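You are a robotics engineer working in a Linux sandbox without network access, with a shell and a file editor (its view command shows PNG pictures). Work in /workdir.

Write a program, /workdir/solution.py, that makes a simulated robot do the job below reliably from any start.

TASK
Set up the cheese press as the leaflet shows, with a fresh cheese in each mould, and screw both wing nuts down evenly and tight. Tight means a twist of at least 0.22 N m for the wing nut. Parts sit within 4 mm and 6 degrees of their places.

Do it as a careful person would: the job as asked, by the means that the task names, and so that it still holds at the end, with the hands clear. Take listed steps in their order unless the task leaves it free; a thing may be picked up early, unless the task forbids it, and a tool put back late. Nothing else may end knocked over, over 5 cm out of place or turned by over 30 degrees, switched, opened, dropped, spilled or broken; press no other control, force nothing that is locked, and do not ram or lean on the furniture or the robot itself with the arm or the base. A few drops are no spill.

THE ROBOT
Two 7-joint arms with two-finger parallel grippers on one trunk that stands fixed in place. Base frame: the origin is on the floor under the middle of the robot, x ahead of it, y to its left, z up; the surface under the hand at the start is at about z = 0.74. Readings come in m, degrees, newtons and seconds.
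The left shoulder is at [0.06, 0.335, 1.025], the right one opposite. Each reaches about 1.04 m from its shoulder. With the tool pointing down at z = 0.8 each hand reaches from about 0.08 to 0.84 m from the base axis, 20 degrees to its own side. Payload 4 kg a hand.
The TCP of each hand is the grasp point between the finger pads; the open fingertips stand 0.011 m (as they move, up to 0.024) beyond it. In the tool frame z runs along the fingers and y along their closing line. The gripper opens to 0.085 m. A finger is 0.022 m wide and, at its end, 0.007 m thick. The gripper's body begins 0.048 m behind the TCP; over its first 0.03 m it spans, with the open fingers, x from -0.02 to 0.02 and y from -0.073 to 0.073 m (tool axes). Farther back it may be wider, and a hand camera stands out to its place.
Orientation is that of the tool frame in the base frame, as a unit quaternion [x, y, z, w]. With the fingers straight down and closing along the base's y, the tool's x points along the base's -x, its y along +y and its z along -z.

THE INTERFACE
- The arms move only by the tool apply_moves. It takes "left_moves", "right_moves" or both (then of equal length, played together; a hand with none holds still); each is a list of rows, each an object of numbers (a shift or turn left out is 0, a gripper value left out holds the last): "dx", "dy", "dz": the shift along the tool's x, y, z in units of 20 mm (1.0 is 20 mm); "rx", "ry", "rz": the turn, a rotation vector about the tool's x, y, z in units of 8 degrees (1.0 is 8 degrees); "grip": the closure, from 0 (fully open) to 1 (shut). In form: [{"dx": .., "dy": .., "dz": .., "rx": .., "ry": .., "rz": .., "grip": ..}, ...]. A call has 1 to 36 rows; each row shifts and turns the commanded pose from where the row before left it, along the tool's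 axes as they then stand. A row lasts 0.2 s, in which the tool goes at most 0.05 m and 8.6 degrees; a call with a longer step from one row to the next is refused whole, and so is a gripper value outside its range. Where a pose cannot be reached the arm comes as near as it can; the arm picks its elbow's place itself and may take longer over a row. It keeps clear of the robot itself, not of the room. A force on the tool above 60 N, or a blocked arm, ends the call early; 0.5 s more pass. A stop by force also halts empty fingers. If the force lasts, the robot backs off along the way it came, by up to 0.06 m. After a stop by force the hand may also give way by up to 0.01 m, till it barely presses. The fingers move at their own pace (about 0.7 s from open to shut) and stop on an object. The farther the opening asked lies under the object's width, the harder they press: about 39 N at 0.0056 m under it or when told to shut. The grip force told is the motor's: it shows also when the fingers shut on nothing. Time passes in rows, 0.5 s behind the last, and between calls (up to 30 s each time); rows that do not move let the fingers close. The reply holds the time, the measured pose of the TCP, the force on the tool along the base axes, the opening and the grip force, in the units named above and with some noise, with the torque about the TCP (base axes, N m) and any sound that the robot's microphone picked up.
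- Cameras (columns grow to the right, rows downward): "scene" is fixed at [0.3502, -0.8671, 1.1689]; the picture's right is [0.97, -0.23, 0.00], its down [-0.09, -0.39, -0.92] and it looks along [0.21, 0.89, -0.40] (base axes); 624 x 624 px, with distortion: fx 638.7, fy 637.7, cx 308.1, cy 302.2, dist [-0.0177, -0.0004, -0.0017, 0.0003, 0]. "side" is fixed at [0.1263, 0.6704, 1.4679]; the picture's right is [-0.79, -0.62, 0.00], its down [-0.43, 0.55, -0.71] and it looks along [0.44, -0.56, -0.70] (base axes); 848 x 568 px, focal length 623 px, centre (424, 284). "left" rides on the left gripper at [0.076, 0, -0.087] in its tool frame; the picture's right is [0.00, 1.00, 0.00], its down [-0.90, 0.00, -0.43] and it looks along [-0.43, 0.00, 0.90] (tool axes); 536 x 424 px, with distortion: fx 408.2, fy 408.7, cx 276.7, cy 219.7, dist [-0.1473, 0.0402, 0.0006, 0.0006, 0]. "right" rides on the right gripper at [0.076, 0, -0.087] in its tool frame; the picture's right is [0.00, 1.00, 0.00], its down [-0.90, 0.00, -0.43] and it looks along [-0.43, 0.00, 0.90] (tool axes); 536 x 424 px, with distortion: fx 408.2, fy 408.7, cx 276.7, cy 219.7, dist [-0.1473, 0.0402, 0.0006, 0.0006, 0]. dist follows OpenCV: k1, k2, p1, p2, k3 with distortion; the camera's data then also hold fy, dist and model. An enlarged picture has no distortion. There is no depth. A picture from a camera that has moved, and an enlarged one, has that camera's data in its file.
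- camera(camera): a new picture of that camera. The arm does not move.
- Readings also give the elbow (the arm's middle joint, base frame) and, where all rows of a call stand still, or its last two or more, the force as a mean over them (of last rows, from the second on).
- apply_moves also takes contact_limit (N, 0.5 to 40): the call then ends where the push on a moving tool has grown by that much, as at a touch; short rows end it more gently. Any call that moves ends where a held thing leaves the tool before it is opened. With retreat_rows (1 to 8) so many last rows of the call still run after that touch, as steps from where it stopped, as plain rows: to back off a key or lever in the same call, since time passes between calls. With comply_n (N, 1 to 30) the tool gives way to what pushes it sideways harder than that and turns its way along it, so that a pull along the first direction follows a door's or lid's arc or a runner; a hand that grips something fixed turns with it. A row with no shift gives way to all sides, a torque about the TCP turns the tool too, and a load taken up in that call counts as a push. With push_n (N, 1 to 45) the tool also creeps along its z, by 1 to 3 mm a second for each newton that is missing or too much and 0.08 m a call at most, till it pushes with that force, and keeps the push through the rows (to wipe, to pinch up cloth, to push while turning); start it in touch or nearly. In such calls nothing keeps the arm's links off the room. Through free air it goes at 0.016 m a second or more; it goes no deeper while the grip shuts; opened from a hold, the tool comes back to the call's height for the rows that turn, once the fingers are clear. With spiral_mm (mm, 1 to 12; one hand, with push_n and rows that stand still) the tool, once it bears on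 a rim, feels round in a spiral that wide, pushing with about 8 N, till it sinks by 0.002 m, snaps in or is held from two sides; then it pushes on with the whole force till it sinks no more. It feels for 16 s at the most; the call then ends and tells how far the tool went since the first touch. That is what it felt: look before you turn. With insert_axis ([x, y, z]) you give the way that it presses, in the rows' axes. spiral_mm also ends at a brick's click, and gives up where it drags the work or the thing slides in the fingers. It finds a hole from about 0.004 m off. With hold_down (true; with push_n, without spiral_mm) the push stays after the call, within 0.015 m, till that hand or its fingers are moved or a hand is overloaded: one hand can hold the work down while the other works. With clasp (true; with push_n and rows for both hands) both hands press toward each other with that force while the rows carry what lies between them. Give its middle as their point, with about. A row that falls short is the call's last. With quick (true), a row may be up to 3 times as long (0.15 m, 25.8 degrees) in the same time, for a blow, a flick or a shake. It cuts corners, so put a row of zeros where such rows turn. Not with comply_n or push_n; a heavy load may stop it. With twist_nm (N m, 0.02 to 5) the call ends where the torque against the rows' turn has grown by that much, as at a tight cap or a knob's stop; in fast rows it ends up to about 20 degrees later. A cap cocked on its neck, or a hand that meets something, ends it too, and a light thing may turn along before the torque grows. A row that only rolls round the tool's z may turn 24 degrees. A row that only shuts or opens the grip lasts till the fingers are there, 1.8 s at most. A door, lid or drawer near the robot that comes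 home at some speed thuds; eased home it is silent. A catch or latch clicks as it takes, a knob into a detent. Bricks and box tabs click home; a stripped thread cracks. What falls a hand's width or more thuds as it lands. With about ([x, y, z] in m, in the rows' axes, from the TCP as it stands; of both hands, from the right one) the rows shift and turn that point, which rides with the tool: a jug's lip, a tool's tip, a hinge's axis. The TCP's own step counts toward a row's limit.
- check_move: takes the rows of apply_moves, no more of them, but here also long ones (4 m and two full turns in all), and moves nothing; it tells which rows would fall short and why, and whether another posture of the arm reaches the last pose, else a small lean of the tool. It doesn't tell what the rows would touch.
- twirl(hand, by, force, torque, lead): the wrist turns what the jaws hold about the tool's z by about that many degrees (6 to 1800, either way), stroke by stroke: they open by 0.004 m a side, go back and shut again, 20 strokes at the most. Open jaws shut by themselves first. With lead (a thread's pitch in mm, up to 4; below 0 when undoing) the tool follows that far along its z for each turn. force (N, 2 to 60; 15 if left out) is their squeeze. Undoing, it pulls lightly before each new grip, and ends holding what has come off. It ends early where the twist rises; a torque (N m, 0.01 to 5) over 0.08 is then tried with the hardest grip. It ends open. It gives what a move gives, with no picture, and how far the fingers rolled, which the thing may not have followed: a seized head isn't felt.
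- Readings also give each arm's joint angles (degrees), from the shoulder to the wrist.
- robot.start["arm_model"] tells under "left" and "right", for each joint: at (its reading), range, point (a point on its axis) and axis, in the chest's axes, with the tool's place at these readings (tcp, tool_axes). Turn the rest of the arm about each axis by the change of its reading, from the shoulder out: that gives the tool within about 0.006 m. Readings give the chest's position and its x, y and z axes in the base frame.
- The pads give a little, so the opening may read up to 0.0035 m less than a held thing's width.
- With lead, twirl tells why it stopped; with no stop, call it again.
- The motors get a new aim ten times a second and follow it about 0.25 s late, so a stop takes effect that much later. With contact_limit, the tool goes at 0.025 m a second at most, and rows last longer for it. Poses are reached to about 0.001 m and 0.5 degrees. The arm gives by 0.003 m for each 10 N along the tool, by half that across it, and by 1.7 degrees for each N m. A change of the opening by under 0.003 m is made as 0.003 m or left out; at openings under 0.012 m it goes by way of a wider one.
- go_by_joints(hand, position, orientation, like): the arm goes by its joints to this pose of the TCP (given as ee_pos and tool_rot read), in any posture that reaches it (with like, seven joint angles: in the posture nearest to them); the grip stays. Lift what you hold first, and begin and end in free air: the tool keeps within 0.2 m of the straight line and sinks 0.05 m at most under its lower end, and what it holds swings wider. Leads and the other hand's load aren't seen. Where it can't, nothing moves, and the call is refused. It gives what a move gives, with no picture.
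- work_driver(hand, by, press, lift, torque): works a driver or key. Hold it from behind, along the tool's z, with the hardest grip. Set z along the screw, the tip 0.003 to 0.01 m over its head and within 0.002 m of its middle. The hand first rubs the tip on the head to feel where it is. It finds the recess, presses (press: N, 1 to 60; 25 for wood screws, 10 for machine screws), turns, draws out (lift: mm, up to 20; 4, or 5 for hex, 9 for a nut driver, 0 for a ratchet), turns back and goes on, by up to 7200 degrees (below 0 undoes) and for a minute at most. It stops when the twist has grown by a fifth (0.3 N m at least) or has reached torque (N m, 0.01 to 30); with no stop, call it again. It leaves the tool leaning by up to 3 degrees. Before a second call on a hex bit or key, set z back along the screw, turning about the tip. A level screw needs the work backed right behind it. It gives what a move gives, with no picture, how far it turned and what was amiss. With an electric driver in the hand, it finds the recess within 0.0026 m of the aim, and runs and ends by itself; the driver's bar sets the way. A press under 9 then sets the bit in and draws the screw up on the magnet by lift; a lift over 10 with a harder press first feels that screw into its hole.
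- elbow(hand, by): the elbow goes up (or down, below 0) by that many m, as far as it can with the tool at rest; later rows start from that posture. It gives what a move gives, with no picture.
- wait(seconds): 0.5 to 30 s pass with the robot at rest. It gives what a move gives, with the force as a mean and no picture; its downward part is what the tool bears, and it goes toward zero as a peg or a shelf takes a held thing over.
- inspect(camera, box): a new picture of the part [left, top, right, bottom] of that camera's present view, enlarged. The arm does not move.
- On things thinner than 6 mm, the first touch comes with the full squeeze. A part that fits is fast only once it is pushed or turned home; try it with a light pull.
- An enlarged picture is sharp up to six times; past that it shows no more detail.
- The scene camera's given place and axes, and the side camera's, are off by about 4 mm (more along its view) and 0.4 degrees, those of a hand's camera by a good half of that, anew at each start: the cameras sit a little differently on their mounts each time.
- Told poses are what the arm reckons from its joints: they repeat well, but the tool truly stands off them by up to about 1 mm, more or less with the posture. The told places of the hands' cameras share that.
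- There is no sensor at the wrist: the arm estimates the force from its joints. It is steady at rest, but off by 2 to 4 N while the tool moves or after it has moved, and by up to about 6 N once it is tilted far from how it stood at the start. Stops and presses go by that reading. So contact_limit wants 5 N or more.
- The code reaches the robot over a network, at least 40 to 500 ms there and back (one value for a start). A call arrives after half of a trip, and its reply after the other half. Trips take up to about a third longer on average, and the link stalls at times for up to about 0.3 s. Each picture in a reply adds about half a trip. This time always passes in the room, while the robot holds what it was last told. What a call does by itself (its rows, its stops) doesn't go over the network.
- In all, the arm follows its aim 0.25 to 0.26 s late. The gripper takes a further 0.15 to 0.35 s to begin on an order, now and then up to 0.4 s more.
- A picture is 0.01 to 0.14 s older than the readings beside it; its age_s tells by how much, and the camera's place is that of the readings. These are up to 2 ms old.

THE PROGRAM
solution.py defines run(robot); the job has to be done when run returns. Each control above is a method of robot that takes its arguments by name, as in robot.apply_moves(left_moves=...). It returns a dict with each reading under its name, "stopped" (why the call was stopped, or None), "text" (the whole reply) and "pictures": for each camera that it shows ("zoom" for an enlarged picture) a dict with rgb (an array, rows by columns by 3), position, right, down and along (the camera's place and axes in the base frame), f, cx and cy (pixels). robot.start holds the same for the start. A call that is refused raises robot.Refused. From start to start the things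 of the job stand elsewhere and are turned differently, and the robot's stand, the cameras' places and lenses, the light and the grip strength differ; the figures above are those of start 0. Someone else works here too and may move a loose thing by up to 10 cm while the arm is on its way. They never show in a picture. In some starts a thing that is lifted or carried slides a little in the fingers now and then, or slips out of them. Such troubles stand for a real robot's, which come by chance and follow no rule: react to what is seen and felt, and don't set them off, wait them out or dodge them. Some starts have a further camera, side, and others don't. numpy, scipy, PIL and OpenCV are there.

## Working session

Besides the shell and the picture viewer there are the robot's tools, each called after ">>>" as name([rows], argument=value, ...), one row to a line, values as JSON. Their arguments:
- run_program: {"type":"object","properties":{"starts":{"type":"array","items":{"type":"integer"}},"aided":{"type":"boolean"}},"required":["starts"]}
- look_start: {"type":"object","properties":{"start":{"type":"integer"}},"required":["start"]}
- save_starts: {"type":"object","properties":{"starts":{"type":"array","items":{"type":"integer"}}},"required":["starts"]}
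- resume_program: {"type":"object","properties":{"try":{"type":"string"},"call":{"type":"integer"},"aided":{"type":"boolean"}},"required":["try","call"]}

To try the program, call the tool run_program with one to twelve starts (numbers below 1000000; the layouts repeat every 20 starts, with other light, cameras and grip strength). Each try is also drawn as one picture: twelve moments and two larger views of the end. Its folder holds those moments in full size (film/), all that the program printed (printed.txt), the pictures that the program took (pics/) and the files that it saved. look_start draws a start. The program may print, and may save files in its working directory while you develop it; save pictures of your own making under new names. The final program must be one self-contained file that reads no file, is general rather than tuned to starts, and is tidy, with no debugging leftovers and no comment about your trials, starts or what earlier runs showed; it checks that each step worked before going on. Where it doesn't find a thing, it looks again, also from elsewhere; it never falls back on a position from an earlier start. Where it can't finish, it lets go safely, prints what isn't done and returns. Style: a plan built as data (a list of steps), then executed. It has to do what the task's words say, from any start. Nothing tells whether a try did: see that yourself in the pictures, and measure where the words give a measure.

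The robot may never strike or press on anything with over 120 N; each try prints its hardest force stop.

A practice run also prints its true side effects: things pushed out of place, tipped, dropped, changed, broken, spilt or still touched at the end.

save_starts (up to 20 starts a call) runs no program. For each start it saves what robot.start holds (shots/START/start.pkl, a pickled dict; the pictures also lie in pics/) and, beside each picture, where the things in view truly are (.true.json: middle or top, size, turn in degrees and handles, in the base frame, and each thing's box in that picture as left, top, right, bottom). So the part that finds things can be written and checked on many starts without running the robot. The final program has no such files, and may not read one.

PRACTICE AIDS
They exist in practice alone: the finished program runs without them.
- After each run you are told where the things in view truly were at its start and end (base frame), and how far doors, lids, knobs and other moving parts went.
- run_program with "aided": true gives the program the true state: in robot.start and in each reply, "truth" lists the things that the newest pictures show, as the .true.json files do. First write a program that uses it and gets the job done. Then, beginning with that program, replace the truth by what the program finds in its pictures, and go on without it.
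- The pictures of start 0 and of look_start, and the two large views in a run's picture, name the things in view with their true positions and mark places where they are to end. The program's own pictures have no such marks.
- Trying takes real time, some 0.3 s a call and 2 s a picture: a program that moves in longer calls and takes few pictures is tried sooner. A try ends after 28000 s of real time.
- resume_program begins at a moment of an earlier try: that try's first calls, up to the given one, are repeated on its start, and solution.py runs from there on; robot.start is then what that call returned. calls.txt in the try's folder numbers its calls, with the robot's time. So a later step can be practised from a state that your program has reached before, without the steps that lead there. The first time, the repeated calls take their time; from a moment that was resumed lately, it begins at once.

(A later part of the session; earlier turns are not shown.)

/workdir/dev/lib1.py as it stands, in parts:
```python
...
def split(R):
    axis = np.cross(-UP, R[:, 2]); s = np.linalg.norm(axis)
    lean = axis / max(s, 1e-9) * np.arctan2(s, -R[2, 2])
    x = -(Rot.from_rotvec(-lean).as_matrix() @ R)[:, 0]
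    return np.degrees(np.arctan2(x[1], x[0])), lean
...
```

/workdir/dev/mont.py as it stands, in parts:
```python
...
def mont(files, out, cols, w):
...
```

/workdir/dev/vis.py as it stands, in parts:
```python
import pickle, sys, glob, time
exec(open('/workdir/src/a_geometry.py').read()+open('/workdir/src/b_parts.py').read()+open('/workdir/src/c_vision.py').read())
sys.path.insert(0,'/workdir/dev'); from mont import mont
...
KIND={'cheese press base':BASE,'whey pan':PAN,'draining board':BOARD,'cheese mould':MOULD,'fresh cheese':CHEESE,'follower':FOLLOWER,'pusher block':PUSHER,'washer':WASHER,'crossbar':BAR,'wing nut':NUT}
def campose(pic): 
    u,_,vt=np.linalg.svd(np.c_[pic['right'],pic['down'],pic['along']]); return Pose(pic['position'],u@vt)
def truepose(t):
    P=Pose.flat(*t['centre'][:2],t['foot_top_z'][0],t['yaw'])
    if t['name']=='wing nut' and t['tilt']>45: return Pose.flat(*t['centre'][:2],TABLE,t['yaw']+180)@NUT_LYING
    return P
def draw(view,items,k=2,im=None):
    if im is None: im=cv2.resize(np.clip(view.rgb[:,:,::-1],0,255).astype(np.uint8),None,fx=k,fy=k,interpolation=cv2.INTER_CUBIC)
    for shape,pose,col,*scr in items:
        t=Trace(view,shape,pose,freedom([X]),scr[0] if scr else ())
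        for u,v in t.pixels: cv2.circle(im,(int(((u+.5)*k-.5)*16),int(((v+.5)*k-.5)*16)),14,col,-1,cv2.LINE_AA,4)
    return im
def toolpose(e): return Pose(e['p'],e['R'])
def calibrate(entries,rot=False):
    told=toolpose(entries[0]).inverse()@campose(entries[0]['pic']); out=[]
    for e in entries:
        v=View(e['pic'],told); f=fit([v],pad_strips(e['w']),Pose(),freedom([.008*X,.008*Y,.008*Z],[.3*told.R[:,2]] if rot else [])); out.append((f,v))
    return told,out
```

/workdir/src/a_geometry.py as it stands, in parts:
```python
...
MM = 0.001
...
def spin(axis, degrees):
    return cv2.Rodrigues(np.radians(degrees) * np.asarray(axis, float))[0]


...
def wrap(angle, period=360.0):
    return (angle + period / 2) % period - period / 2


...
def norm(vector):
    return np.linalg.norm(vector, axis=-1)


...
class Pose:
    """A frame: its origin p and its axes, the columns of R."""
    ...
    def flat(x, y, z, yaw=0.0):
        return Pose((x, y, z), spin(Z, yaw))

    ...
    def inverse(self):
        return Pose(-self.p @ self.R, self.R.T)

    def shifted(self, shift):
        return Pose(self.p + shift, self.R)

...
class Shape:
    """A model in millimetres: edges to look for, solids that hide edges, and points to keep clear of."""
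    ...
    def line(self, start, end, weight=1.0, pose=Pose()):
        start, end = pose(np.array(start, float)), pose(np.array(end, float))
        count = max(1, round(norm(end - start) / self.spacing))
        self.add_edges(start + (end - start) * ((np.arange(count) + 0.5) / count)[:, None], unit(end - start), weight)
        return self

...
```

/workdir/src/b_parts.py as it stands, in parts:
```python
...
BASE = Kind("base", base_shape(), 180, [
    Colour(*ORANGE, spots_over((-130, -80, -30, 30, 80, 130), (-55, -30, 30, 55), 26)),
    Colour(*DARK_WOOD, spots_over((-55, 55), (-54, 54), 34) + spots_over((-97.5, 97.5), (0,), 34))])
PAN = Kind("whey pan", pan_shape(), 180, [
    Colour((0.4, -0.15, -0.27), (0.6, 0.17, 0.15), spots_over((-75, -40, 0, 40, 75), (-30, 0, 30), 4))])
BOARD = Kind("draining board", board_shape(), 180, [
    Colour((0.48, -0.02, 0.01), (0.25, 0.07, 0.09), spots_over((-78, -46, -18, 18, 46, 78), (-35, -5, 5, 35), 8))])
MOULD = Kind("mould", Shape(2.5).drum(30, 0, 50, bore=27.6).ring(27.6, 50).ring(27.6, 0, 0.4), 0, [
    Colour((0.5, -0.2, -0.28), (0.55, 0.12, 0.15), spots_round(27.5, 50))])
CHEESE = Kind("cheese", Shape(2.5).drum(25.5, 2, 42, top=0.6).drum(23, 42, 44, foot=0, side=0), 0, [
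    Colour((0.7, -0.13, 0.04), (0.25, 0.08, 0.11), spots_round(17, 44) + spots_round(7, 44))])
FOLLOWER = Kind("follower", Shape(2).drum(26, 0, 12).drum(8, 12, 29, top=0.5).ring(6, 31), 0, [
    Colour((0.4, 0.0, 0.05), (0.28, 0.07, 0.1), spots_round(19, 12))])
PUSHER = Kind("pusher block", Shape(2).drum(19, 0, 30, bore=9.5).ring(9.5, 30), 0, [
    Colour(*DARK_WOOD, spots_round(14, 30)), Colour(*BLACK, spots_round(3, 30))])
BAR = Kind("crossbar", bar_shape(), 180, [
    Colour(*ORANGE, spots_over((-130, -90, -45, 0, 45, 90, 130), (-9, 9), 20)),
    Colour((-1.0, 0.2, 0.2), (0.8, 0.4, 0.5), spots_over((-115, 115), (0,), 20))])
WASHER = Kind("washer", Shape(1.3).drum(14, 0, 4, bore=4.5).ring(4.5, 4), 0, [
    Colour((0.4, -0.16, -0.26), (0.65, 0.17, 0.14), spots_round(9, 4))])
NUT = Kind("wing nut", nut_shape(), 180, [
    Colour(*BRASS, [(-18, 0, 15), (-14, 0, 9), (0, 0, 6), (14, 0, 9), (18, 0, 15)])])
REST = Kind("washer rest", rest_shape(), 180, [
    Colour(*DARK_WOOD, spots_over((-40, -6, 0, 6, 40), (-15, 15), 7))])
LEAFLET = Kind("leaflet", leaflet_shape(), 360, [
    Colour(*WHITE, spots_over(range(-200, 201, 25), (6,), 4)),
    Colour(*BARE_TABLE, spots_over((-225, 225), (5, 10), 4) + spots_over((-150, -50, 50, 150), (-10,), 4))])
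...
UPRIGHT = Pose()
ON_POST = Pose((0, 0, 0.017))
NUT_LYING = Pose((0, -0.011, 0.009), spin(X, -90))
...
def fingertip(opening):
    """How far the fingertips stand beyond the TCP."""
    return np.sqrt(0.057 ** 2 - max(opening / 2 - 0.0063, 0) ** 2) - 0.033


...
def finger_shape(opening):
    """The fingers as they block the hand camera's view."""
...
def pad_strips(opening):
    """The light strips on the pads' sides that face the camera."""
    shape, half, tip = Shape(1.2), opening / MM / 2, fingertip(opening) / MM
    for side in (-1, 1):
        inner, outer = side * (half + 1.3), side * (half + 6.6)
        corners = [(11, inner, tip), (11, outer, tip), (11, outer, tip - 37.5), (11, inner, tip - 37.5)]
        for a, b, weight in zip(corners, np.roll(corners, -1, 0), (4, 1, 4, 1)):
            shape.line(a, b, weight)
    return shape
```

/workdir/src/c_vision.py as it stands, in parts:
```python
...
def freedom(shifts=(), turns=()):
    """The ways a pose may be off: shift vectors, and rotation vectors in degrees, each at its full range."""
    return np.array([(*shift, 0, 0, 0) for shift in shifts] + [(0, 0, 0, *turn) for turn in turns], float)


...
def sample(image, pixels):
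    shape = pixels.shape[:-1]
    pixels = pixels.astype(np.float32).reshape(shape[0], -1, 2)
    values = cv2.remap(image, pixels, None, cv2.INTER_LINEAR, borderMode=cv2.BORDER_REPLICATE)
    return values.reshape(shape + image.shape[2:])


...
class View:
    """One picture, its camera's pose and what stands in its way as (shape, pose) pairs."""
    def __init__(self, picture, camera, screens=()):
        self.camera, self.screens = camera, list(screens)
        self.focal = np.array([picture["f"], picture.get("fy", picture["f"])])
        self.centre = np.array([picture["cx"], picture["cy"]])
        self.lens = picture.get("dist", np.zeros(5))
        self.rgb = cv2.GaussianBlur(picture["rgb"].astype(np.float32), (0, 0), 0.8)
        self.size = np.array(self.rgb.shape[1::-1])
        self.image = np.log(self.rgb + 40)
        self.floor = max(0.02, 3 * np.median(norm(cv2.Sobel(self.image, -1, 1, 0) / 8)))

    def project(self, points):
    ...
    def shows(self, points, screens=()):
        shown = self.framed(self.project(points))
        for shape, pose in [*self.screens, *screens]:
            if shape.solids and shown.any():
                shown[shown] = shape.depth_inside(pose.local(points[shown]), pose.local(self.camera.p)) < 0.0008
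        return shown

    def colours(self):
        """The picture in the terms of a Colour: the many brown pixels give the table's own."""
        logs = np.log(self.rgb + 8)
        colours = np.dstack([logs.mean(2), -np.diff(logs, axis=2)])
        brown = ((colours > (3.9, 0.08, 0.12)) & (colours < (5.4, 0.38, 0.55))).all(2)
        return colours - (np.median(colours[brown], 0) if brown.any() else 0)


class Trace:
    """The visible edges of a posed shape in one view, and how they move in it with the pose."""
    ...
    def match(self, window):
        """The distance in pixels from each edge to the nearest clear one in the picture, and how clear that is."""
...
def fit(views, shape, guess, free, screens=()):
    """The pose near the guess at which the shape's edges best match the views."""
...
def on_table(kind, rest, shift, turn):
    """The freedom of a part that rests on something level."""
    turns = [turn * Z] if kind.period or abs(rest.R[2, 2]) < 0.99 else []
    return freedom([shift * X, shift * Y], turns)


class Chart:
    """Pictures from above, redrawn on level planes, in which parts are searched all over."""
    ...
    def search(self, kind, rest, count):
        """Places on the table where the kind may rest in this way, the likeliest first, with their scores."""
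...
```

View /tmp/a.png

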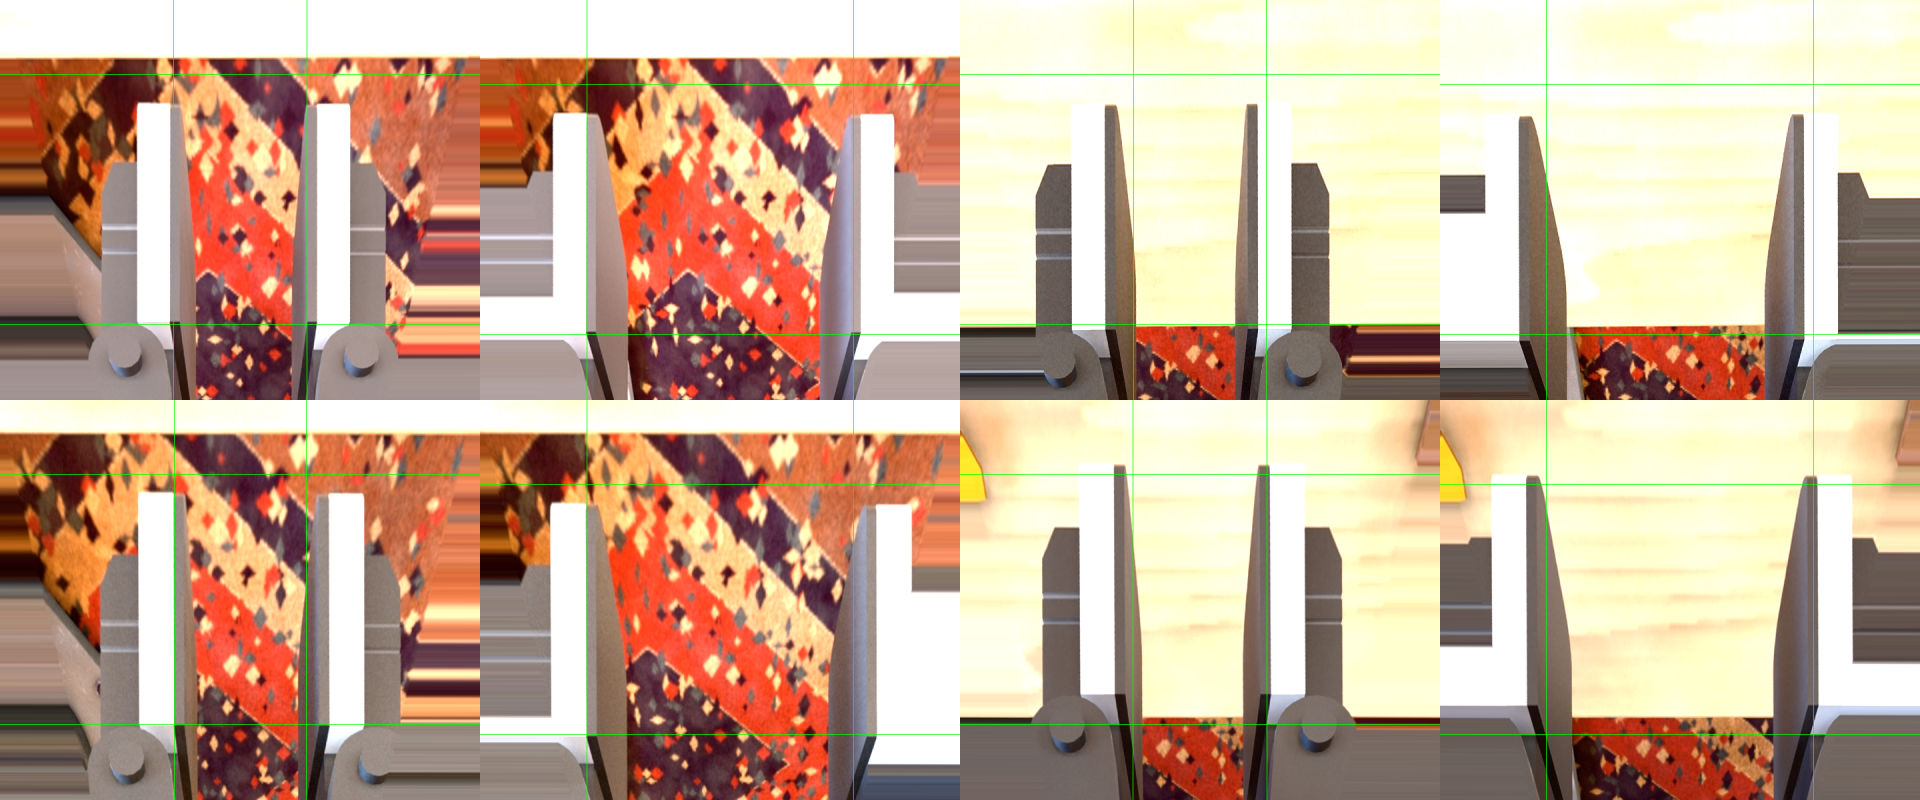

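```bash
cd /workdir && cat >> dev/vis.py <<'E'
def true_mount(entries, truth, told):
    """6-dof mount from pictures with parts at their true places"""
    things=[(KIND[t['name']].shape,truepose(t)) for t in truth if t['name'] in KIND and t['name'] not in('wing nut',)]
    views=[View(e['pic'],toolpose(e)@told) for e in entries]; x=np.zeros(6)
    def mount(x): return told@Pose(x[:3]*MM,spin(x[3:],.1))
    for win in (6,5,4,3,2,1.5,1,1,1):
        H=np.eye(6)/9; g=-x/9
        for e,v in zip(entries,views):
            v.camera=toolpose(e)@mount(x); v.screens=[(finger_shape(e['w']),toolpose(e))]
            for sh,P in things:
                t=Trace(v,sh,P,freedom([X]),[o for o in things if o[0] is not sh])
                if len(t.weights)<10: continue
                gaps,clear=t.match(win+.5); J=[]
                for i in range(6):
                    v.camera=toolpose(e)@mount(x+np.eye(6)[i]*.1); J.append(((v.project(t.points)-t.pixels)*t.normals).sum(1)/.1)
                v.camera=toolpose(e)@mount(x); J=np.array(J).T
                w=t.weights*clear/(1+(gaps/win/1.5)**2)**2; w=w/max(1,w.sum()/60)
                H+=(J.T*w)@J; g+=(J.T*w)@gaps
        x=x+np.linalg.solve(H,g)
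    return mount(x),x
E
cat > dev/t4.py <<'E'
exec(open('dev/vis.py').read())
out={}
for f in sorted(glob.glob('runs/010_start*/log.pkl')):
    log,truth=pickle.load(open(f,'rb')); s=int(f.split('/')[1][9:])
    for h in('left','right'):
        E=[e for e in log if e['hand']==h and e['tag']=='survey']
        told=toolpose(E[0]).inverse()@campose(E[0]['pic'])
        M,x=true_mount(E,truth,told); out[s,h]=(M.p,M.R); print(s,h,x,told.p*1000)
pickle.dump(out,open('dev/mounts.pkl','wb'))
E
time python3 dev/t4.py
```

```text
0 left [-1.42 -1.4  -2.52 -4.57  4.44 -2.28] [ 76.24   0.02 -87.85]
0 right [ 1.85  0.22 -4.7   1.85 -1.52 -0.57] [ 74.9    0.39 -86.23]
1 left [-1.22  0.69 -0.93 -1.27  1.41  1.29] [ 76.31   0.1  -87.33]
1 right [ 2.1  -1.75  0.29 -0.58  2.68  0.14] [ 75.83  -0.93 -86.34]
10 left [ 2.79  3.2  -1.62 -0.77 -1.22  2.16] [ 76.52   0.02 -87.94]
10 right [-0.92  1.58  1.51  0.24  1.66  1.63] [ 75.66  -0.43 -86.2 ]
12 left [-2.36 -2.69  0.16 -1.82  3.39  0.28] [ 75.67   0.23 -88.3 ]
12 right [-0.42 -1.5   0.71 -2.13  1.34 -0.57] [ 75.89   0.09 -86.2 ]
13 left [-0.15  0.83 -3.51  0.13  2.02 -0.21] [ 76.27   0.1  -88.1 ]
13 right [ 1.17 -0.11 -4.47 -3.81 -0.99  0.99] [ 75.29  -0.11 -86.54]
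16 left [ 1.04  3.36  4.78  0.51 -1.21  0.35] [ 76.01   0.3  -87.56]
16 right [ 0.86  1.26 -1.86 -1.93  2.36 -0.23] [ 75.45  -0.31 -86.6 ]
18 left [-1.61  1.57  1.82  4.19  1.8   1.71] [ 76.6    0.41 -88.35]
18 right [ 1.93 -2.46  3.09 -2.26  1.34  1.47] [ 75.52   0.29 -86.09]
19 left [-0.08  0.24  5.7  -0.66  3.44 -2.72] [ 76.34   0.01 -87.3 ]
19 right [ 4.52 -1.31  0.05  0.98 -4.62 -1.62] [ 75.07  -0.41 -86.59]
3 left [ 0.65  0.31  0.63  2.98 -0.27 -0.71] [ 76.48   0.53 -88.14]
3 right [-1.28 -2.3   2.33 -4.69  2.8  -1.36] [ 75.73  -0.91 -87.27]
4 left [ 2.31 -0.66  2.52  1.12  2.34 -0.49] [ 76.19   0.6  -87.69]
4 right [-0.33  2.8  -1.14  0.    4.56  2.07] [ 75.87  -0.51 -86.59]
6 left [-0.06  0.43  2.32 -1.27  2.2  -1.15] [ 76.46   0.91 -87.79]
6 right [ 0.72  0.43  0.31 -1.63 -0.29  0.84] [ 75.12  -0.31 -86.46]
7 left [ 0.56 -2.6   1.81 -2.71  0.75  2.62] [ 76.2   0.2 -87.7]
7 right [ 4.28 -2.17 -4.55  0.96 -1.96 -1.61] [ 74.72  -0.2  -86.54]
real	0m27.425s
user	0m27.372s
sys	0m0.221s
```

```bash
cd /workdir && cat > dev/t5.py <<'E'
exec(open('dev/vis.py').read())
M=pickle.load(open('dev/mounts.pkl','rb'))
# measure the strips' edges in the plane x=11 with the true mounts
def strips(w,inner,outer,t0,t1,x=11):
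    shape, half, tip = Shape(1.2), w / MM / 2, fingertip(w) / MM
    for side in (-1, 1):
        i, o = side * (half + inner), side * (half + outer)
        corners = [(x, i, tip-t0), (x, o, tip-t0), (x, o, tip - t1), (x, i, tip - t1)]
        for a, b, weight in zip(corners, np.roll(corners, -1, 0), (4, 1, 4, 1)):
            shape.line(a, b, weight)
    return shape
res=[]
for f in sorted(glob.glob('runs/010_start*/log.pkl')):
    log,truth=pickle.load(open(f,'rb')); s=int(f.split('/')[1][9:])
    for h in('left','right'):
        E=[e for e in log if e['hand']==h and e['tag']=='fingers'][1:]
        m=Pose(*M[s,h]); row=[]
        for e in E:
            v=View(e['pic'],m); tip=fingertip(e['w'])/MM; half=e['w']/MM/2
            F=fit([v],strips(e['w'],1.3,6.6,2,36),Pose(),freedom([.004*X,.004*Y,.004*Z])); row.append(np.r_[F.pose.p*1000,F.quality])
            v.camera=m.shifted(-F.pose.p)
            def edge(P,d):
                o=np.arange(-1.5,1.5,.02); prof=sample(v.image,v.project((P[:,None]+o[:,None]*d)*MM)).mean(0).sum(1); g=np.abs(cv2.GaussianBlur(np.gradient(prof),(0,0),5)).ravel(); return o[g.argmax()]
            zs=np.linspace(tip-8,tip-30,30); ys=np.linspace(half+2.5,half+5.5,10)
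            row.append([np.mean([edge(np.c_[11+0*zs,k*(half+a)+0*zs,zs],k*Y)+a for k in(-1,1)]) for a in (1.3,6.6)]+[np.mean([edge(np.c_[11+0*ys,k*ys,tip-a+0*ys],-Z)+a for k in(-1,1)]) for a in (2,36)])
        res.append(np.hstack(row)); print(s,h[0],res[-1])
print(np.mean(res,0)); print(np.std(res,0))
E
time python3 dev/t5.py
```

```text
0 l [ 1.31  0.26 -0.57  0.87  1.47  6.54  2.12 36.48  1.29  0.27 -0.61  0.91  1.42  6.5   2.09 35.94]
0 r [ 0.04  1.69 -2.41  0.94  1.45  6.52  2.02 36.   -0.03  1.69 -2.41  0.94  1.39  6.48  2.01 36.01]
1 l [-1.07 -0.17 -1.25  0.86  1.48  6.58  2.35 36.49 -1.35 -0.15 -0.97  0.94  1.39  6.52  2.08 35.94]
1 r [ 1.53 -0.75 -1.17  0.85  1.53  6.56  2.22 35.93  1.37 -0.77 -1.02  0.9   1.42  6.46  2.1  35.96]
10 l [-1.21  1.08 -1.14  0.92  1.46  6.52  2.05 36.   -1.23  1.04 -1.21  0.93  1.39  6.48  2.   35.99]
10 r [-0.38 -0.22 -1.26  0.91  1.48  6.56  2.18 35.93 -0.32 -0.2  -1.48  0.91  1.41  6.49  2.16 35.88]
12 l [ 0.52  0.84 -1.59  0.9   1.46  6.54  2.07 36.61  0.51  0.88 -1.67  0.93  1.41  6.48  2.06 35.95]
12 r [ 0.53 -0.15 -1.41  0.89  1.52  6.55  2.13 35.95  0.64 -0.15 -1.64  0.9   1.44  6.46  2.15 35.9 ]
13 l [-0.36  0.13 -1.92  0.91  1.42  6.52  1.97 36.61 -0.19  0.13 -2.26  0.91  1.4   6.49  2.02 36.69]
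13 r [ 1.23  1.05 -0.56  0.94  1.41  6.56  2.14 35.95  1.47  1.06 -0.95  0.93  1.4   6.53  2.13 36.72]
16 l [-0.82  0.92 -0.9   0.91  1.47  6.53  2.1  35.97 -0.76  0.91 -1.02  0.94  1.39  6.46  2.06 36.  ]
16 r [-0.    0.35 -1.06  0.89  1.48  6.56  2.28 35.95  0.03  0.35 -1.23  0.9   1.43  6.51  2.16 35.9 ]
18 l [-0.8   0.34 -0.58  0.92  1.38  6.52  1.94 36.57 -0.9   0.36 -0.52  0.94  1.36  6.5   1.94 36.06]
18 r [ 0.75  0.07 -0.46  0.9   1.49  6.54  2.15 35.96  0.95  0.06 -0.83  0.91  1.4   6.45  2.09 35.91]
19 l [ 0.11  0.44 -0.48  0.91  1.45  6.55  2.11 35.95  0.5   0.46 -1.06  0.91  1.39  6.47  2.04 35.87]
19 r [-0.21  2.82  0.59  0.87  1.45  6.53  2.07 35.96  0.04  2.81  0.14  0.87  1.44  6.51  2.16 35.89]
3 l [ 0.24  0.99 -2.02  0.86  1.53  6.54  2.14 36.5  -0.03  0.99 -1.74  0.91  1.41  6.45  2.03 36.  ]
3 r [ 1.7   0.34 -2.14  0.88  1.49  6.58  2.27 35.91  1.4   0.38 -1.89  0.94  1.38  6.48  2.08 35.84]
4 l [-0.08 -0.1  -1.02  0.92  1.44  6.54  2.07 35.97 -0.02 -0.13 -1.2   0.94  1.41  6.46  2.07 35.94]
4 r [-0.59 -0.58 -0.93  0.93  1.44  6.54  2.09 35.99 -0.52 -0.59 -1.12  0.94  1.4   6.49  2.07 35.97]
6 l [-0.24  1.12 -2.13  0.87  1.5   6.54  2.08 36.57 -0.13  1.12 -2.35  0.89  1.41  6.45  2.08 35.96]
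6 r [ 1.16  0.94 -1.24  0.86  1.52  6.58  2.29 35.91  1.29  0.95 -1.57  0.86  1.45  6.49  2.26 35.8 ]
7 l [ 0.74  0.48 -1.56  0.89  1.48  6.52  2.04 36.57  0.78  0.48 -1.68  0.9   1.42  6.46  2.07 35.98]
7 r [-0.01  2.84 -1.88  0.9   1.48  6.54  2.07 35.96  0.    2.81 -1.94  0.92  1.42  6.48  2.04 35.99]
[ 0.17  0.61 -1.21  0.9   1.47  6.54  2.12 36.15  0.2   0.62 -1.34  0.92  1.41  6.48  2.08 36.  ]
[0.8  0.88 0.67 0.02 0.04 0.02 0.1  0.28 0.81 0.88 0.6  0.02 0.02 0.02 0.06 0.22]
real	0m2.733s
user	0m5.189s
sys	0m0.148s
```

```bash
cd /workdir && sed -i 's/self.centre = np.array(\[picture\["cx"\], picture\["cy"\]\])/self.centre = np.array([picture["cx"], picture["cy"]]) - 0.5/' src/c_vision.py && python3 dev/t4.py > /tmp/t4.txt && python3 - <<'E'
import re,numpy as np
A=np.array([[float(x) for x in re.findall(r'-?\d+\.\d*',l)] for l in open('/tmp/t4.txt')]); np.set_printoptions(precision=2,suppress=True); print(A.mean(0)); print(A.std(0))
E
python3 dev/t5.py | tail -2
```

```text
[  0.29  -0.39   0.12  -0.4    0.84   0.09  75.85   0.   -87.15]
[1.74 1.81 2.75 2.15 2.16 1.44 0.53 0.44 0.75]
[ 0.44  0.28 -1.06  0.9   1.47  6.54  2.12 36.15  0.47  0.28 -1.2   0.92  1.41  6.48  2.08 36.  ]
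[0.81 0.88 0.67 0.02 0.04 0.02 0.1  0.28 0.82 0.87 0.59 0.02 0.02 0.02 0.06 0.22]
```

```bash
cd /workdir && python3 - <<'E'
s=open('src/b_parts.py').read()
a=s.index("        inner, outer = side * (half + 1.3)"); b=s.index("        for a, b, weight in zip(corners")
s=s[:a]+"""        inner, outer = side * (half + 1.4), side * (half + 6.5)
        outline = (inner, 3.2), (outer, 3.2), (outer, 37.2), (inner, 37.2)
        corners = [(11.2, y, tip - back) for y, back in outline]
"""+s[b:]
open('src/b_parts.py','w').write(s)
E
cat >> dev/vis.py <<'E'
def pad_mount(E):
    told,out=calibrate(E); return told.shifted(-np.mean([f.pose.p for f,v in out],0))
def survey_views(s):
    log,truth=pickle.load(open(f'/workdir/runs/010_start{s}/log.pkl','rb')); views=[]
    for h in('left','right'):
        m=pad_mount([e for e in log if e['hand']==h and e['tag']=='fingers'][1:])
        views+=[View(e['pic'],toolpose(e)@m,[(finger_shape(e['w']),toolpose(e))]) for e in log if e['hand']==h and e['tag']=='survey']
    return views,truth
E
cat > dev/t6.py <<'E'
exec(open('dev/vis.py').read())
NAME={v.name:k for k,v in KIND.items()}
for s in map(int,sys.argv[1:]):
    views,truth=survey_views(s); t0=time.time()
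    C=Chart(views,(0.18,-0.62),(1.0,0.62)); print('start',s,'chart %.1f'%(time.time()-t0))
    for kind,rest,n in ((BASE,UPRIGHT,1),(LEAFLET,UPRIGHT,1),(BAR,UPRIGHT,1),(PAN,UPRIGHT,1),(BOARD,UPRIGHT,1),(MOULD,UPRIGHT,2),(CHEESE,UPRIGHT,2),(FOLLOWER,UPRIGHT,2),(PUSHER,UPRIGHT,2),(REST,UPRIGHT,1),(WASHER,ON_POST,2),(NUT,NUT_LYING,2)):
        t0=time.time(); c=C.search(kind,rest,n+2); t1=time.time(); T=[truepose(t) for t in truth if t['name']==NAME.get(kind.name)]; o=[]
        for sc,P in c:
            F=fit(views,kind.shape,P,on_table(kind,rest,.006,6))
            d=min([norm(F.pose.p-q.p)*1000 for q in T],default=-1)
            o.append('%s%.2f q%.2f d%.1f'%('*' if 0<=d<8 else ' ',sc,F.quality,d))
        print('  %-14s %.1f %.1f'%(kind.name,t1-t0,time.time()-t1),' | '.join(o))
E
python3 dev/t6.py 0 1 3
```

```text
start 0 chart 0.3
  base           2.9 1.1 *0.50 q0.46 d1.7 |  0.10 q0.22 d54.1 |  0.10 q0.26 d110.4
  leaflet        0.9 0.3  0.79 q0.66 d-1.0 |  0.64 q0.59 d-1.0 |  0.62 q0.53 d-1.0
  crossbar       1.4 0.3 *0.57 q0.62 d1.3 |  0.31 q0.56 d33.0 |  0.29 q0.50 d28.1
  whey pan       1.5 0.5 *0.66 q0.57 d2.7 |  0.35 q0.42 d26.2 |  0.32 q0.41 d26.9
  draining board 2.5 0.5 *0.45 q0.55 d0.6 |  0.12 q0.30 d36.4 |  0.11 q0.30 d92.0
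  mould          0.2 0.4 *0.70 q0.49 d1.6 | *0.69 q0.48 d3.7 |  0.19 q0.12 d213.3 |  0.19 q0.12 d98.2
  cheese         0.4 0.4 *0.67 q0.46 d1.8 | *0.25 q0.44 d2.2 |  0.11 q0.31 d166.8 |  0.05 q0.31 d315.7
  follower       0.1 0.4 *0.58 q0.67 d2.3 |  0.20 q0.34 d453.3 |  0.17 q0.37 d468.5 |  0.17 q0.42 d382.1
  pusher block   0.0 0.4 *0.40 q0.68 d0.6 | *0.33 q0.63 d0.4 |  0.25 q0.31 d553.5 |  0.21 q0.28 d657.4
  washer rest    0.8 0.2  0.33 q0.58 d-1.0 |  0.31 q0.51 d-1.0 |  0.27 q0.56 d-1.0
  washer         0.0 0.3 *0.70 q0.65 d0.4 | *0.68 q0.67 d0.4 |  0.19 q0.26 d380.5 |  0.16 q0.43 d437.1
  wing nut       1.2 0.3 *0.58 q0.72 d1.0 | *0.52 q0.61 d0.7 |  0.18 q0.47 d15.3 |  0.14 q0.41 d14.4
start 1 chart 0.3
  base           3.0 1.1 *0.47 q0.42 d1.4 |  0.13 q0.24 d105.6 |  0.11 q0.25 d110.6
  leaflet        0.9 0.3  0.66 q0.57 d-1.0 |  0.54 q0.44 d-1.0 |  0.52 q0.47 d-1.0
  crossbar       1.4 0.3 *0.52 q0.66 d1.6 |  0.34 q0.56 d27.7 |  0.29 q0.59 d26.4
  whey pan       1.5 0.3 *0.68 q0.55 d2.7 |  0.39 q0.42 d24.5 |  0.30 q0.30 d404.0
  draining board 2.6 0.4 *0.49 q0.66 d0.9 |  0.13 q0.37 d92.3 |  0.13 q0.38 d91.7
  mould          0.2 0.4 *0.77 q0.47 d1.5 | *0.76 q0.40 d3.5 |  0.20 q0.29 d310.4 |  0.19 q0.23 d375.4
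  cheese         0.3 0.3 *0.28 q0.53 d1.3 | *0.23 q0.43 d1.9 |  0.17 q0.27 d245.0 |  0.05 q0.29 d100.9
  follower       0.1 0.3 *0.70 q0.63 d2.3 | *0.45 q0.53 d1.8 |  0.24 q0.32 d100.9 |  0.21 q0.36 d156.7
  pusher block   0.0 0.3 *0.39 q0.60 d1.5 | *0.38 q0.42 d1.8 |  0.29 q0.27 d306.1 |  0.25 q0.41 d531.0
  washer rest    0.8 0.2  0.31 q0.53 d-1.0 |  0.27 q0.41 d-1.0 |  0.25 q0.61 d-1.0
  washer         0.0 0.3 *0.78 q0.82 d1.0 | *0.73 q0.67 d0.6 |  0.24 q0.35 d421.6 |  0.20 q0.41 d463.8
  wing nut       1.2 0.4 *0.52 q0.64 d1.0 | *0.52 q0.64 d1.2 |  0.14 q0.34 d39.3 |  0.13 q0.43 d38.9
start 3 chart 0.3
  base           2.8 0.9 *0.43 q0.42 d0.6 |  0.10 q0.25 d109.6 |  0.10 q0.22 d106.9
  leaflet        0.8 0.2  0.71 q0.84 d-1.0 |  0.62 q0.65 d-1.0 |  0.58 q0.67 d-1.0
  crossbar       1.3 0.4 *0.41 q0.58 d1.6 |  0.23 q0.49 d26.3 |  0.23 q0.50 d40.7
  whey pan       1.5 0.5 *0.71 q0.60 d0.9 |  0.37 q0.43 d28.3 |  0.33 q0.41 d40.6
  draining board 2.5 0.7 *0.48 q0.47 d1.9 |  0.12 q0.28 d92.4 |  0.11 q0.30 d23.1
  mould          0.2 0.3 *0.68 q0.59 d1.8 | *0.68 q0.54 d1.1 |  0.19 q0.13 d223.0 |  0.17 q0.27 d337.8
  cheese         0.3 0.3 *0.76 q0.60 d2.0 | *0.35 q0.61 d1.5 |  0.29 q0.42 d168.1 |  0.11 q0.31 d142.8
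  follower       0.1 0.4 *0.47 q0.70 d1.4 | *0.36 q0.78 d1.1 |  0.20 q0.37 d354.8 |  0.17 q0.32 d435.0
  pusher block   0.0 0.4 *0.31 q0.47 d1.6 | *0.30 q0.46 d1.6 |  0.22 q0.23 d512.2 |  0.16 q0.33 d656.9
  washer rest    0.8 0.1  0.27 q0.66 d-1.0 |  0.24 q0.53 d-1.0 |  0.23 q0.68 d-1.0
  washer         0.0 0.3 *0.67 q0.56 d2.1 | *0.63 q0.50 d1.9 |  0.19 q0.34 d468.0 |  0.19 q0.54 d621.3
  wing nut       1.2 0.3 *0.52 q0.59 d2.7 | *0.39 q0.50 d2.4 |  0.12 q0.36 d15.0 |  0.12 q0.37 d15.5
```

```bash
cd /workdir && cat > dev/t7.py <<'E'
exec(open('dev/vis.py').read())
D={}
for s in (0,1,3,4,6,7,10,12,13,16,18,19):
    views,truth=survey_views(s); things=[(KIND[t['name']],truepose(t)) for t in truth if t['name'] in KIND]
    for i,v in enumerate(views):
        col=v.colours().astype(np.float32)
        for k,P in things:
            for j,c in enumerate(k.colours):
                pts=P(np.array(c.spots)*MM); sh=v.shows(pts,[(a.shape,b) for a,b in things if a is not k])
                if sh.sum()>len(sh)/2: D.setdefault((k.name,j),[]).append(np.r_[s,i,np.median(sample(col,v.project(pts[sh])[None])[0],0)])
for (n,j),a in D.items():
    a=np.array(a); c=[k for k in KIND.values() if k.name==n][0].colours[j]
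    print('%-15s'%n,j,len(a),'p3',np.percentile(a[:,2:],3,0),'med',np.median(a[:,2:],0),'p97',np.percentile(a[:,2:],97,0),'model',c.mean,c.spread)
print(np.array(D['cheese',0])[:14])
views,truth=survey_views(0)
mont([np.clip(v.rgb[:,:,::-1],0,255).astype(np.uint8) for v in views],'/tmp/a.png',4,480)
E
python3 dev/t7.py
```

```text
base            0 30 p3 [0.11 0.11 0.13] med [0.2  0.13 0.18] p97 [0.25 0.15 0.31] model (0.14, 0.135, 0.16) (0.25, 0.06, 0.11)
base            1 32 p3 [-0.56  0.07 -0.22] med [-0.35  0.16 -0.06] p97 [-0.22  0.26  0.19] model (-0.45, 0.19, 0.0) (0.3, 0.1, 0.17)
whey pan        0 31 p3 [ 0.09 -0.27 -0.42] med [ 0.57 -0.15 -0.27] p97 [ 0.83  0.01 -0.12] model (0.4, -0.15, -0.27) (0.6, 0.17, 0.15)
draining board  0 27 p3 [ 0.42 -0.07 -0.03] med [ 0.49 -0.02  0.01] p97 [ 0.59 -0.    0.03] model (0.48, -0.02, 0.01) (0.25, 0.07, 0.09)
mould           0 42 p3 [ 0.51 -0.26 -0.33] med [ 0.71 -0.21 -0.28] p97 [ 0.87 -0.14 -0.21] model (0.5, -0.2, -0.28) (0.55, 0.12, 0.15)
cheese          0 53 p3 [ 0.44 -0.21 -0.04] med [ 0.7  -0.12  0.04] p97 [ 0.86 -0.01  0.17] model (0.7, -0.13, 0.04) (0.25, 0.08, 0.11)
follower        0 64 p3 [ 0.16 -0.08 -0.03] med [ 0.46 -0.01  0.04] p97 [0.65 0.11 0.19] model (0.4, 0.0, 0.05) (0.28, 0.07, 0.1)
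crossbar        0 30 p3 [-0.03  0.11  0.05] med [0.11 0.13 0.11] p97 [0.25 0.17 0.25] model (0.14, 0.135, 0.16) (0.25, 0.06, 0.11)
crossbar        1 16 p3 [-1.97  0.26  0.03] med [-1.77  0.4   0.48] p97 [-1.1   0.58  0.93] model (-1.0, 0.2, 0.2) (0.8, 0.4, 0.5)
washer          0 79 p3 [ 0.04 -0.23 -0.36] med [ 0.69 -0.17 -0.25] p97 [ 0.86  0.02 -0.12] model (0.4, -0.16, -0.26) (0.65, 0.17, 0.14)
pusher block    0 56 p3 [-0.63  0.05 -0.27] med [-0.37  0.21  0.05] p97 [-0.11  0.29  0.31] model (-0.45, 0.19, 0.0) (0.3, 0.1, 0.17)
pusher block    1 59 p3 [-2.45  0.02 -0.22] med [-2.13  0.49  0.01] p97 [-1.72  0.62  0.42] model (-1.5, 0.2, 0.3) (0.6, 0.5, 0.6)
wing nut        0 64 p3 [-0.79  0.07  0.49] med [-0.05  0.14  1.05] p97 [0.35 0.29 1.84] model (-0.05, 0.13, 1.1) (0.55, 0.15, 0.45)
[[ 0.    0.    0.45 -0.02  0.13]
 [ 0.    0.    0.68 -0.14 -0.03]
 [ 0.    1.    0.68 -0.12  0.04]
 [ 0.    2.    0.44 -0.01  0.22]
 [ 0.    3.    0.6  -0.06  0.09]
 [ 0.    3.    0.78 -0.17 -0.05]
 [ 1.    3.    0.49 -0.05  0.15]
 [ 1.    3.    0.53 -0.04  0.12]
 [ 3.    0.    0.68 -0.1   0.02]
 [ 3.    2.    0.77 -0.12  0.06]
 [ 3.    2.    0.54 -0.03  0.16]
 [ 3.    3.    0.83 -0.15 -0.04]
 [ 3.    3.    0.67 -0.07  0.02]
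 [ 4.    2.    0.72 -0.12  0.05]]
```

View /tmp/a.png

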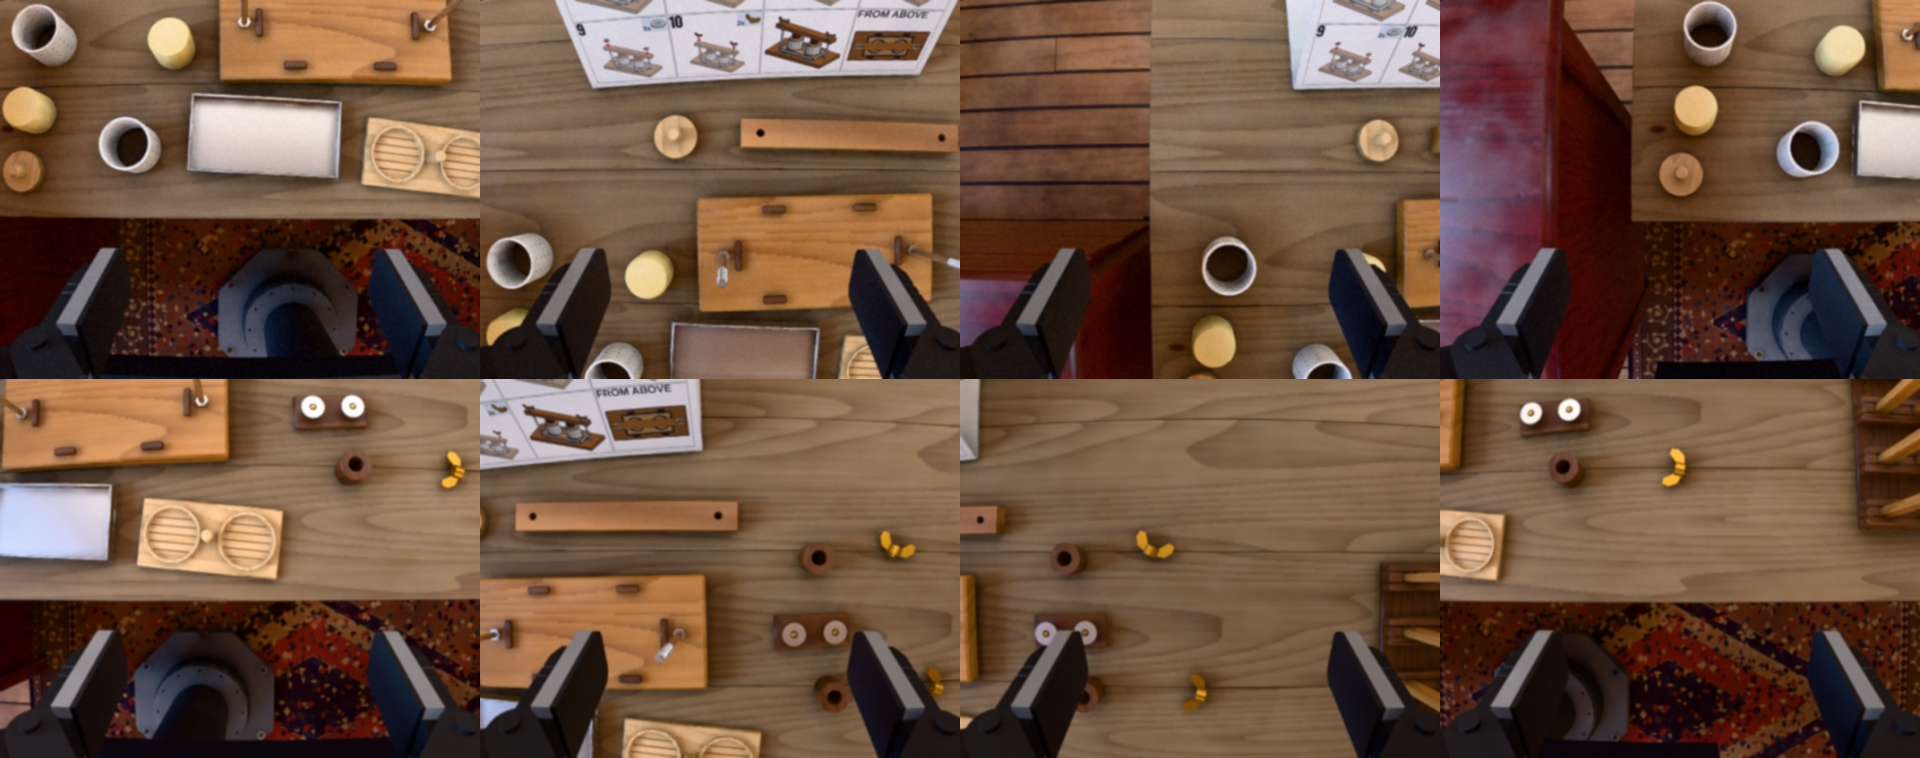

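```bash
cd /workdir && cat dev/t1.py; python3 - <<'E'
import pickle
log=pickle.load(open('/workdir/runs/004_start0/log.pkl','rb'))
for x in log: print(x[0], x[1]['f'], x[1]['position'])
E
ls runs/011_start16/pics | head -80 | tr '\n' ' '
```

```text
exec(open('dev/vis.py').read())
log=pickle.load(open('runs/004_start0/log.pkl','rb')); _,truth=pickle.load(open('runs/010_start0/log.pkl','rb'))
ims=[]
for i,n in [(2,'wing nut'),(4,'pusher block'),(6,'washer'),(8,'draining board'),(10,'cheese press base'),(12,'crossbar'),(14,'whey pan'),(16,'cheese mould'),(18,'fresh cheese'),(20,'follower'),(9,'cheese press base'),(13,'whey pan')]:
    pic=log[i][1]; v=View(pic,campose(pic)); K=KIND[n]
    t=min([t for t in truth if t['name']==n],key=lambda t:norm(v.project(np.array(t['centre']))-v.size/2)); P=truepose(t)
    t0=time.time(); f=fit([v],K.shape,P,freedom([.006*X,.006*Y,.004*Z],[3*Z] if K.period else []))
    print(n,(f.pose.p-P.p)*1000,'%.2f q %.2f seen %.2f doubt %.2f floor %.3f t %.2f'%(wrap(f.pose.yaw-P.yaw),f.quality,f.seen,f.doubt*1000,v.floor,time.time()-t0))
    it=[(K.shape,f.pose,(0,255,0))]
    if n=='washer': it.append((REST.shape,Pose.flat(.61,-.246,.74,-87).shifted(f.pose.p-P.p),(255,255,0)))
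    ims.append(draw(v,it))
mont(ims,'/tmp/a.png',3,660)
nut 2416.4 [ 0.5356 -0.406   0.9478]
nut obl 2416.4 [ 0.394  -0.405   0.8886]
nut obl2 2416.4 [ 0.5358 -0.2507  0.8761]
pusher 2016.7 [ 0.5338 -0.2709  0.9537]
pusher 2016.7 [ 0.4032 -0.2695  0.9076]
washer 995.3 [ 0.6104 -0.246   0.9584]
washer 995.3 [ 0.4355 -0.2454  0.8576]
board 623.0 [ 0.4486 -0.0945  1.0064]
board 623.0 [ 0.2556 -0.0936  0.917 ]
base 560.2 [ 0.519  -0.0014  1.1141]
base 517.0 [0.3398 0.029  1.0409]
rodtop 2016.7 [ 0.4342 -0.0869  0.9828]
bar 600.8 [ 0.5885 -0.0185  1.0846]
pan 623.0 [0.4716 0.1184 1.0001]
pan 623.0 [0.2782 0.118  0.9108]
mould 1205.8 [0.4579 0.2782 0.9857]
mould 1205.8 [0.2873 0.2786 0.9063]
cheese 1205.8 [0.5048 0.4114 0.9826]
cheese 1205.8 [0.3342 0.4106 0.9037]
follower 1409.4 [0.4292 0.427  0.9754]
follower 1409.4 [0.262  0.4284 0.9081]
fingers 0.0853 408.2 [0.2897 0.4278 1.0878]
fingers 0.0592 408.2 [0.2897 0.4278 1.0877]
fingers 0.0345 408.2 [0.2897 0.4278 1.0877]
fingers 0.0171 408.2 [0.2897 0.4278 1.0877]
fingers 0.0 408.2 [0.2897 0.4278 1.0877]
000_left.json 000_left.png 000_right.json 000_right.png 000_scene.json 000_scene.png 000_side.json 000_side.png 006_left.json 006_left.png 011_left.json 011_left.png 016_left.json 016_left.png 021_left.json 021_left.png 027_right.json 027_right.png 032_right.json 032_right.png 037_right.json 037_right.png 042_right.json 042_right.png 049_left.json 049_left.png 054_left.json 054_left.png 059_left.json 059_left.png 064_left.json 064_left.png 069_left.json 069_left.png 074_left.json 074_left.png 079_left.json 079_left.png 084_left.json 084_left.png 089_left.json 089_left.png 094_left.json 094_left.png 099_left.json 099_left.png 103_left.json 103_left.png 108_left.json 108_left.png 113_left.json 113_left.png 118_left.json 118_left.png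 122_left.json 122_left.png 127_left.json 127_left.png 131_left.json 131_left.png 136_left.json 136_left.png 141_left.json 141_left.png 145_left.json 145_left.png 150_left.json 150_left.png 155_left.json 155_left.png 159_left.json 159_left.png 165_right.json 165_right.png 169_right.json 169_right.png 174_right.json 174_right.png 178_right.json 178_right.png 
```

```bash
cd /workdir && cat > dev/t8.py <<'E'
exec(open('dev/vis.py').read())
log=pickle.load(open('runs/004_start0/log.pkl','rb')); L,truth=pickle.load(open('runs/010_start0/log.pkl','rb'))
fix={}
for h in('left','right'):
    E=[e for e in L if e['hand']==h and e['tag']=='fingers'][1:]; told=toolpose(E[0]).inverse()@campose(E[0]['pic']); fix[h]=told.inverse()@pad_mount(E)
ims=[]
G={'nut':((0,1,2),'wing nut','right'),'pusher':((3,4),'pusher block','right'),'washer':((5,6),'washer','right'),'board':((7,8),'draining board','right'),'base':((9,10),'cheese press base','right'),'pan':((13,14),'whey pan','left'),'mould':((15,16),'cheese mould','left'),'cheese':((17,18),'fresh cheese','left'),'follower':((19,20),'follower','left')}
for g in sys.argv[1:]:
    idx,n,h=G[g]; V=[View(log[i][1],campose(log[i][1])@fix[h]) for i in idx]; K=KIND[n]; v=V[0]
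    t=min([t for t in truth if t['name']==n],key=lambda t:norm(v.project(np.array(t['centre']))-v.size/2)); P=truepose(t)
    f=fit(V,K.shape,P,freedom([.004*X,.004*Y,.003*Z],[3*Z] if K.period else []))
    print(n,(f.pose.p-P.p)*1000,'%.2f q %.2f'%(wrap(f.pose.yaw-P.yaw),f.quality))
    it=[(K.shape,f.pose,(0,255,0))]
    if n=='washer': it.append((REST.shape,Pose.flat(.61,-.246,.74,-87.7).shifted(f.pose.p-P.p),(255,255,0)))
    ims+=[draw(v,it) for v in V[:2]]
mont(ims,'/tmp/a.png',2,1000)
E
python3 dev/t8.py pan cheese
```

```text
whey pan [ 0.76 -0.16 -0.51] 0.07 q 0.54
fresh cheese [ 0.82  0.93 -1.34] 0.00 q 0.52
```

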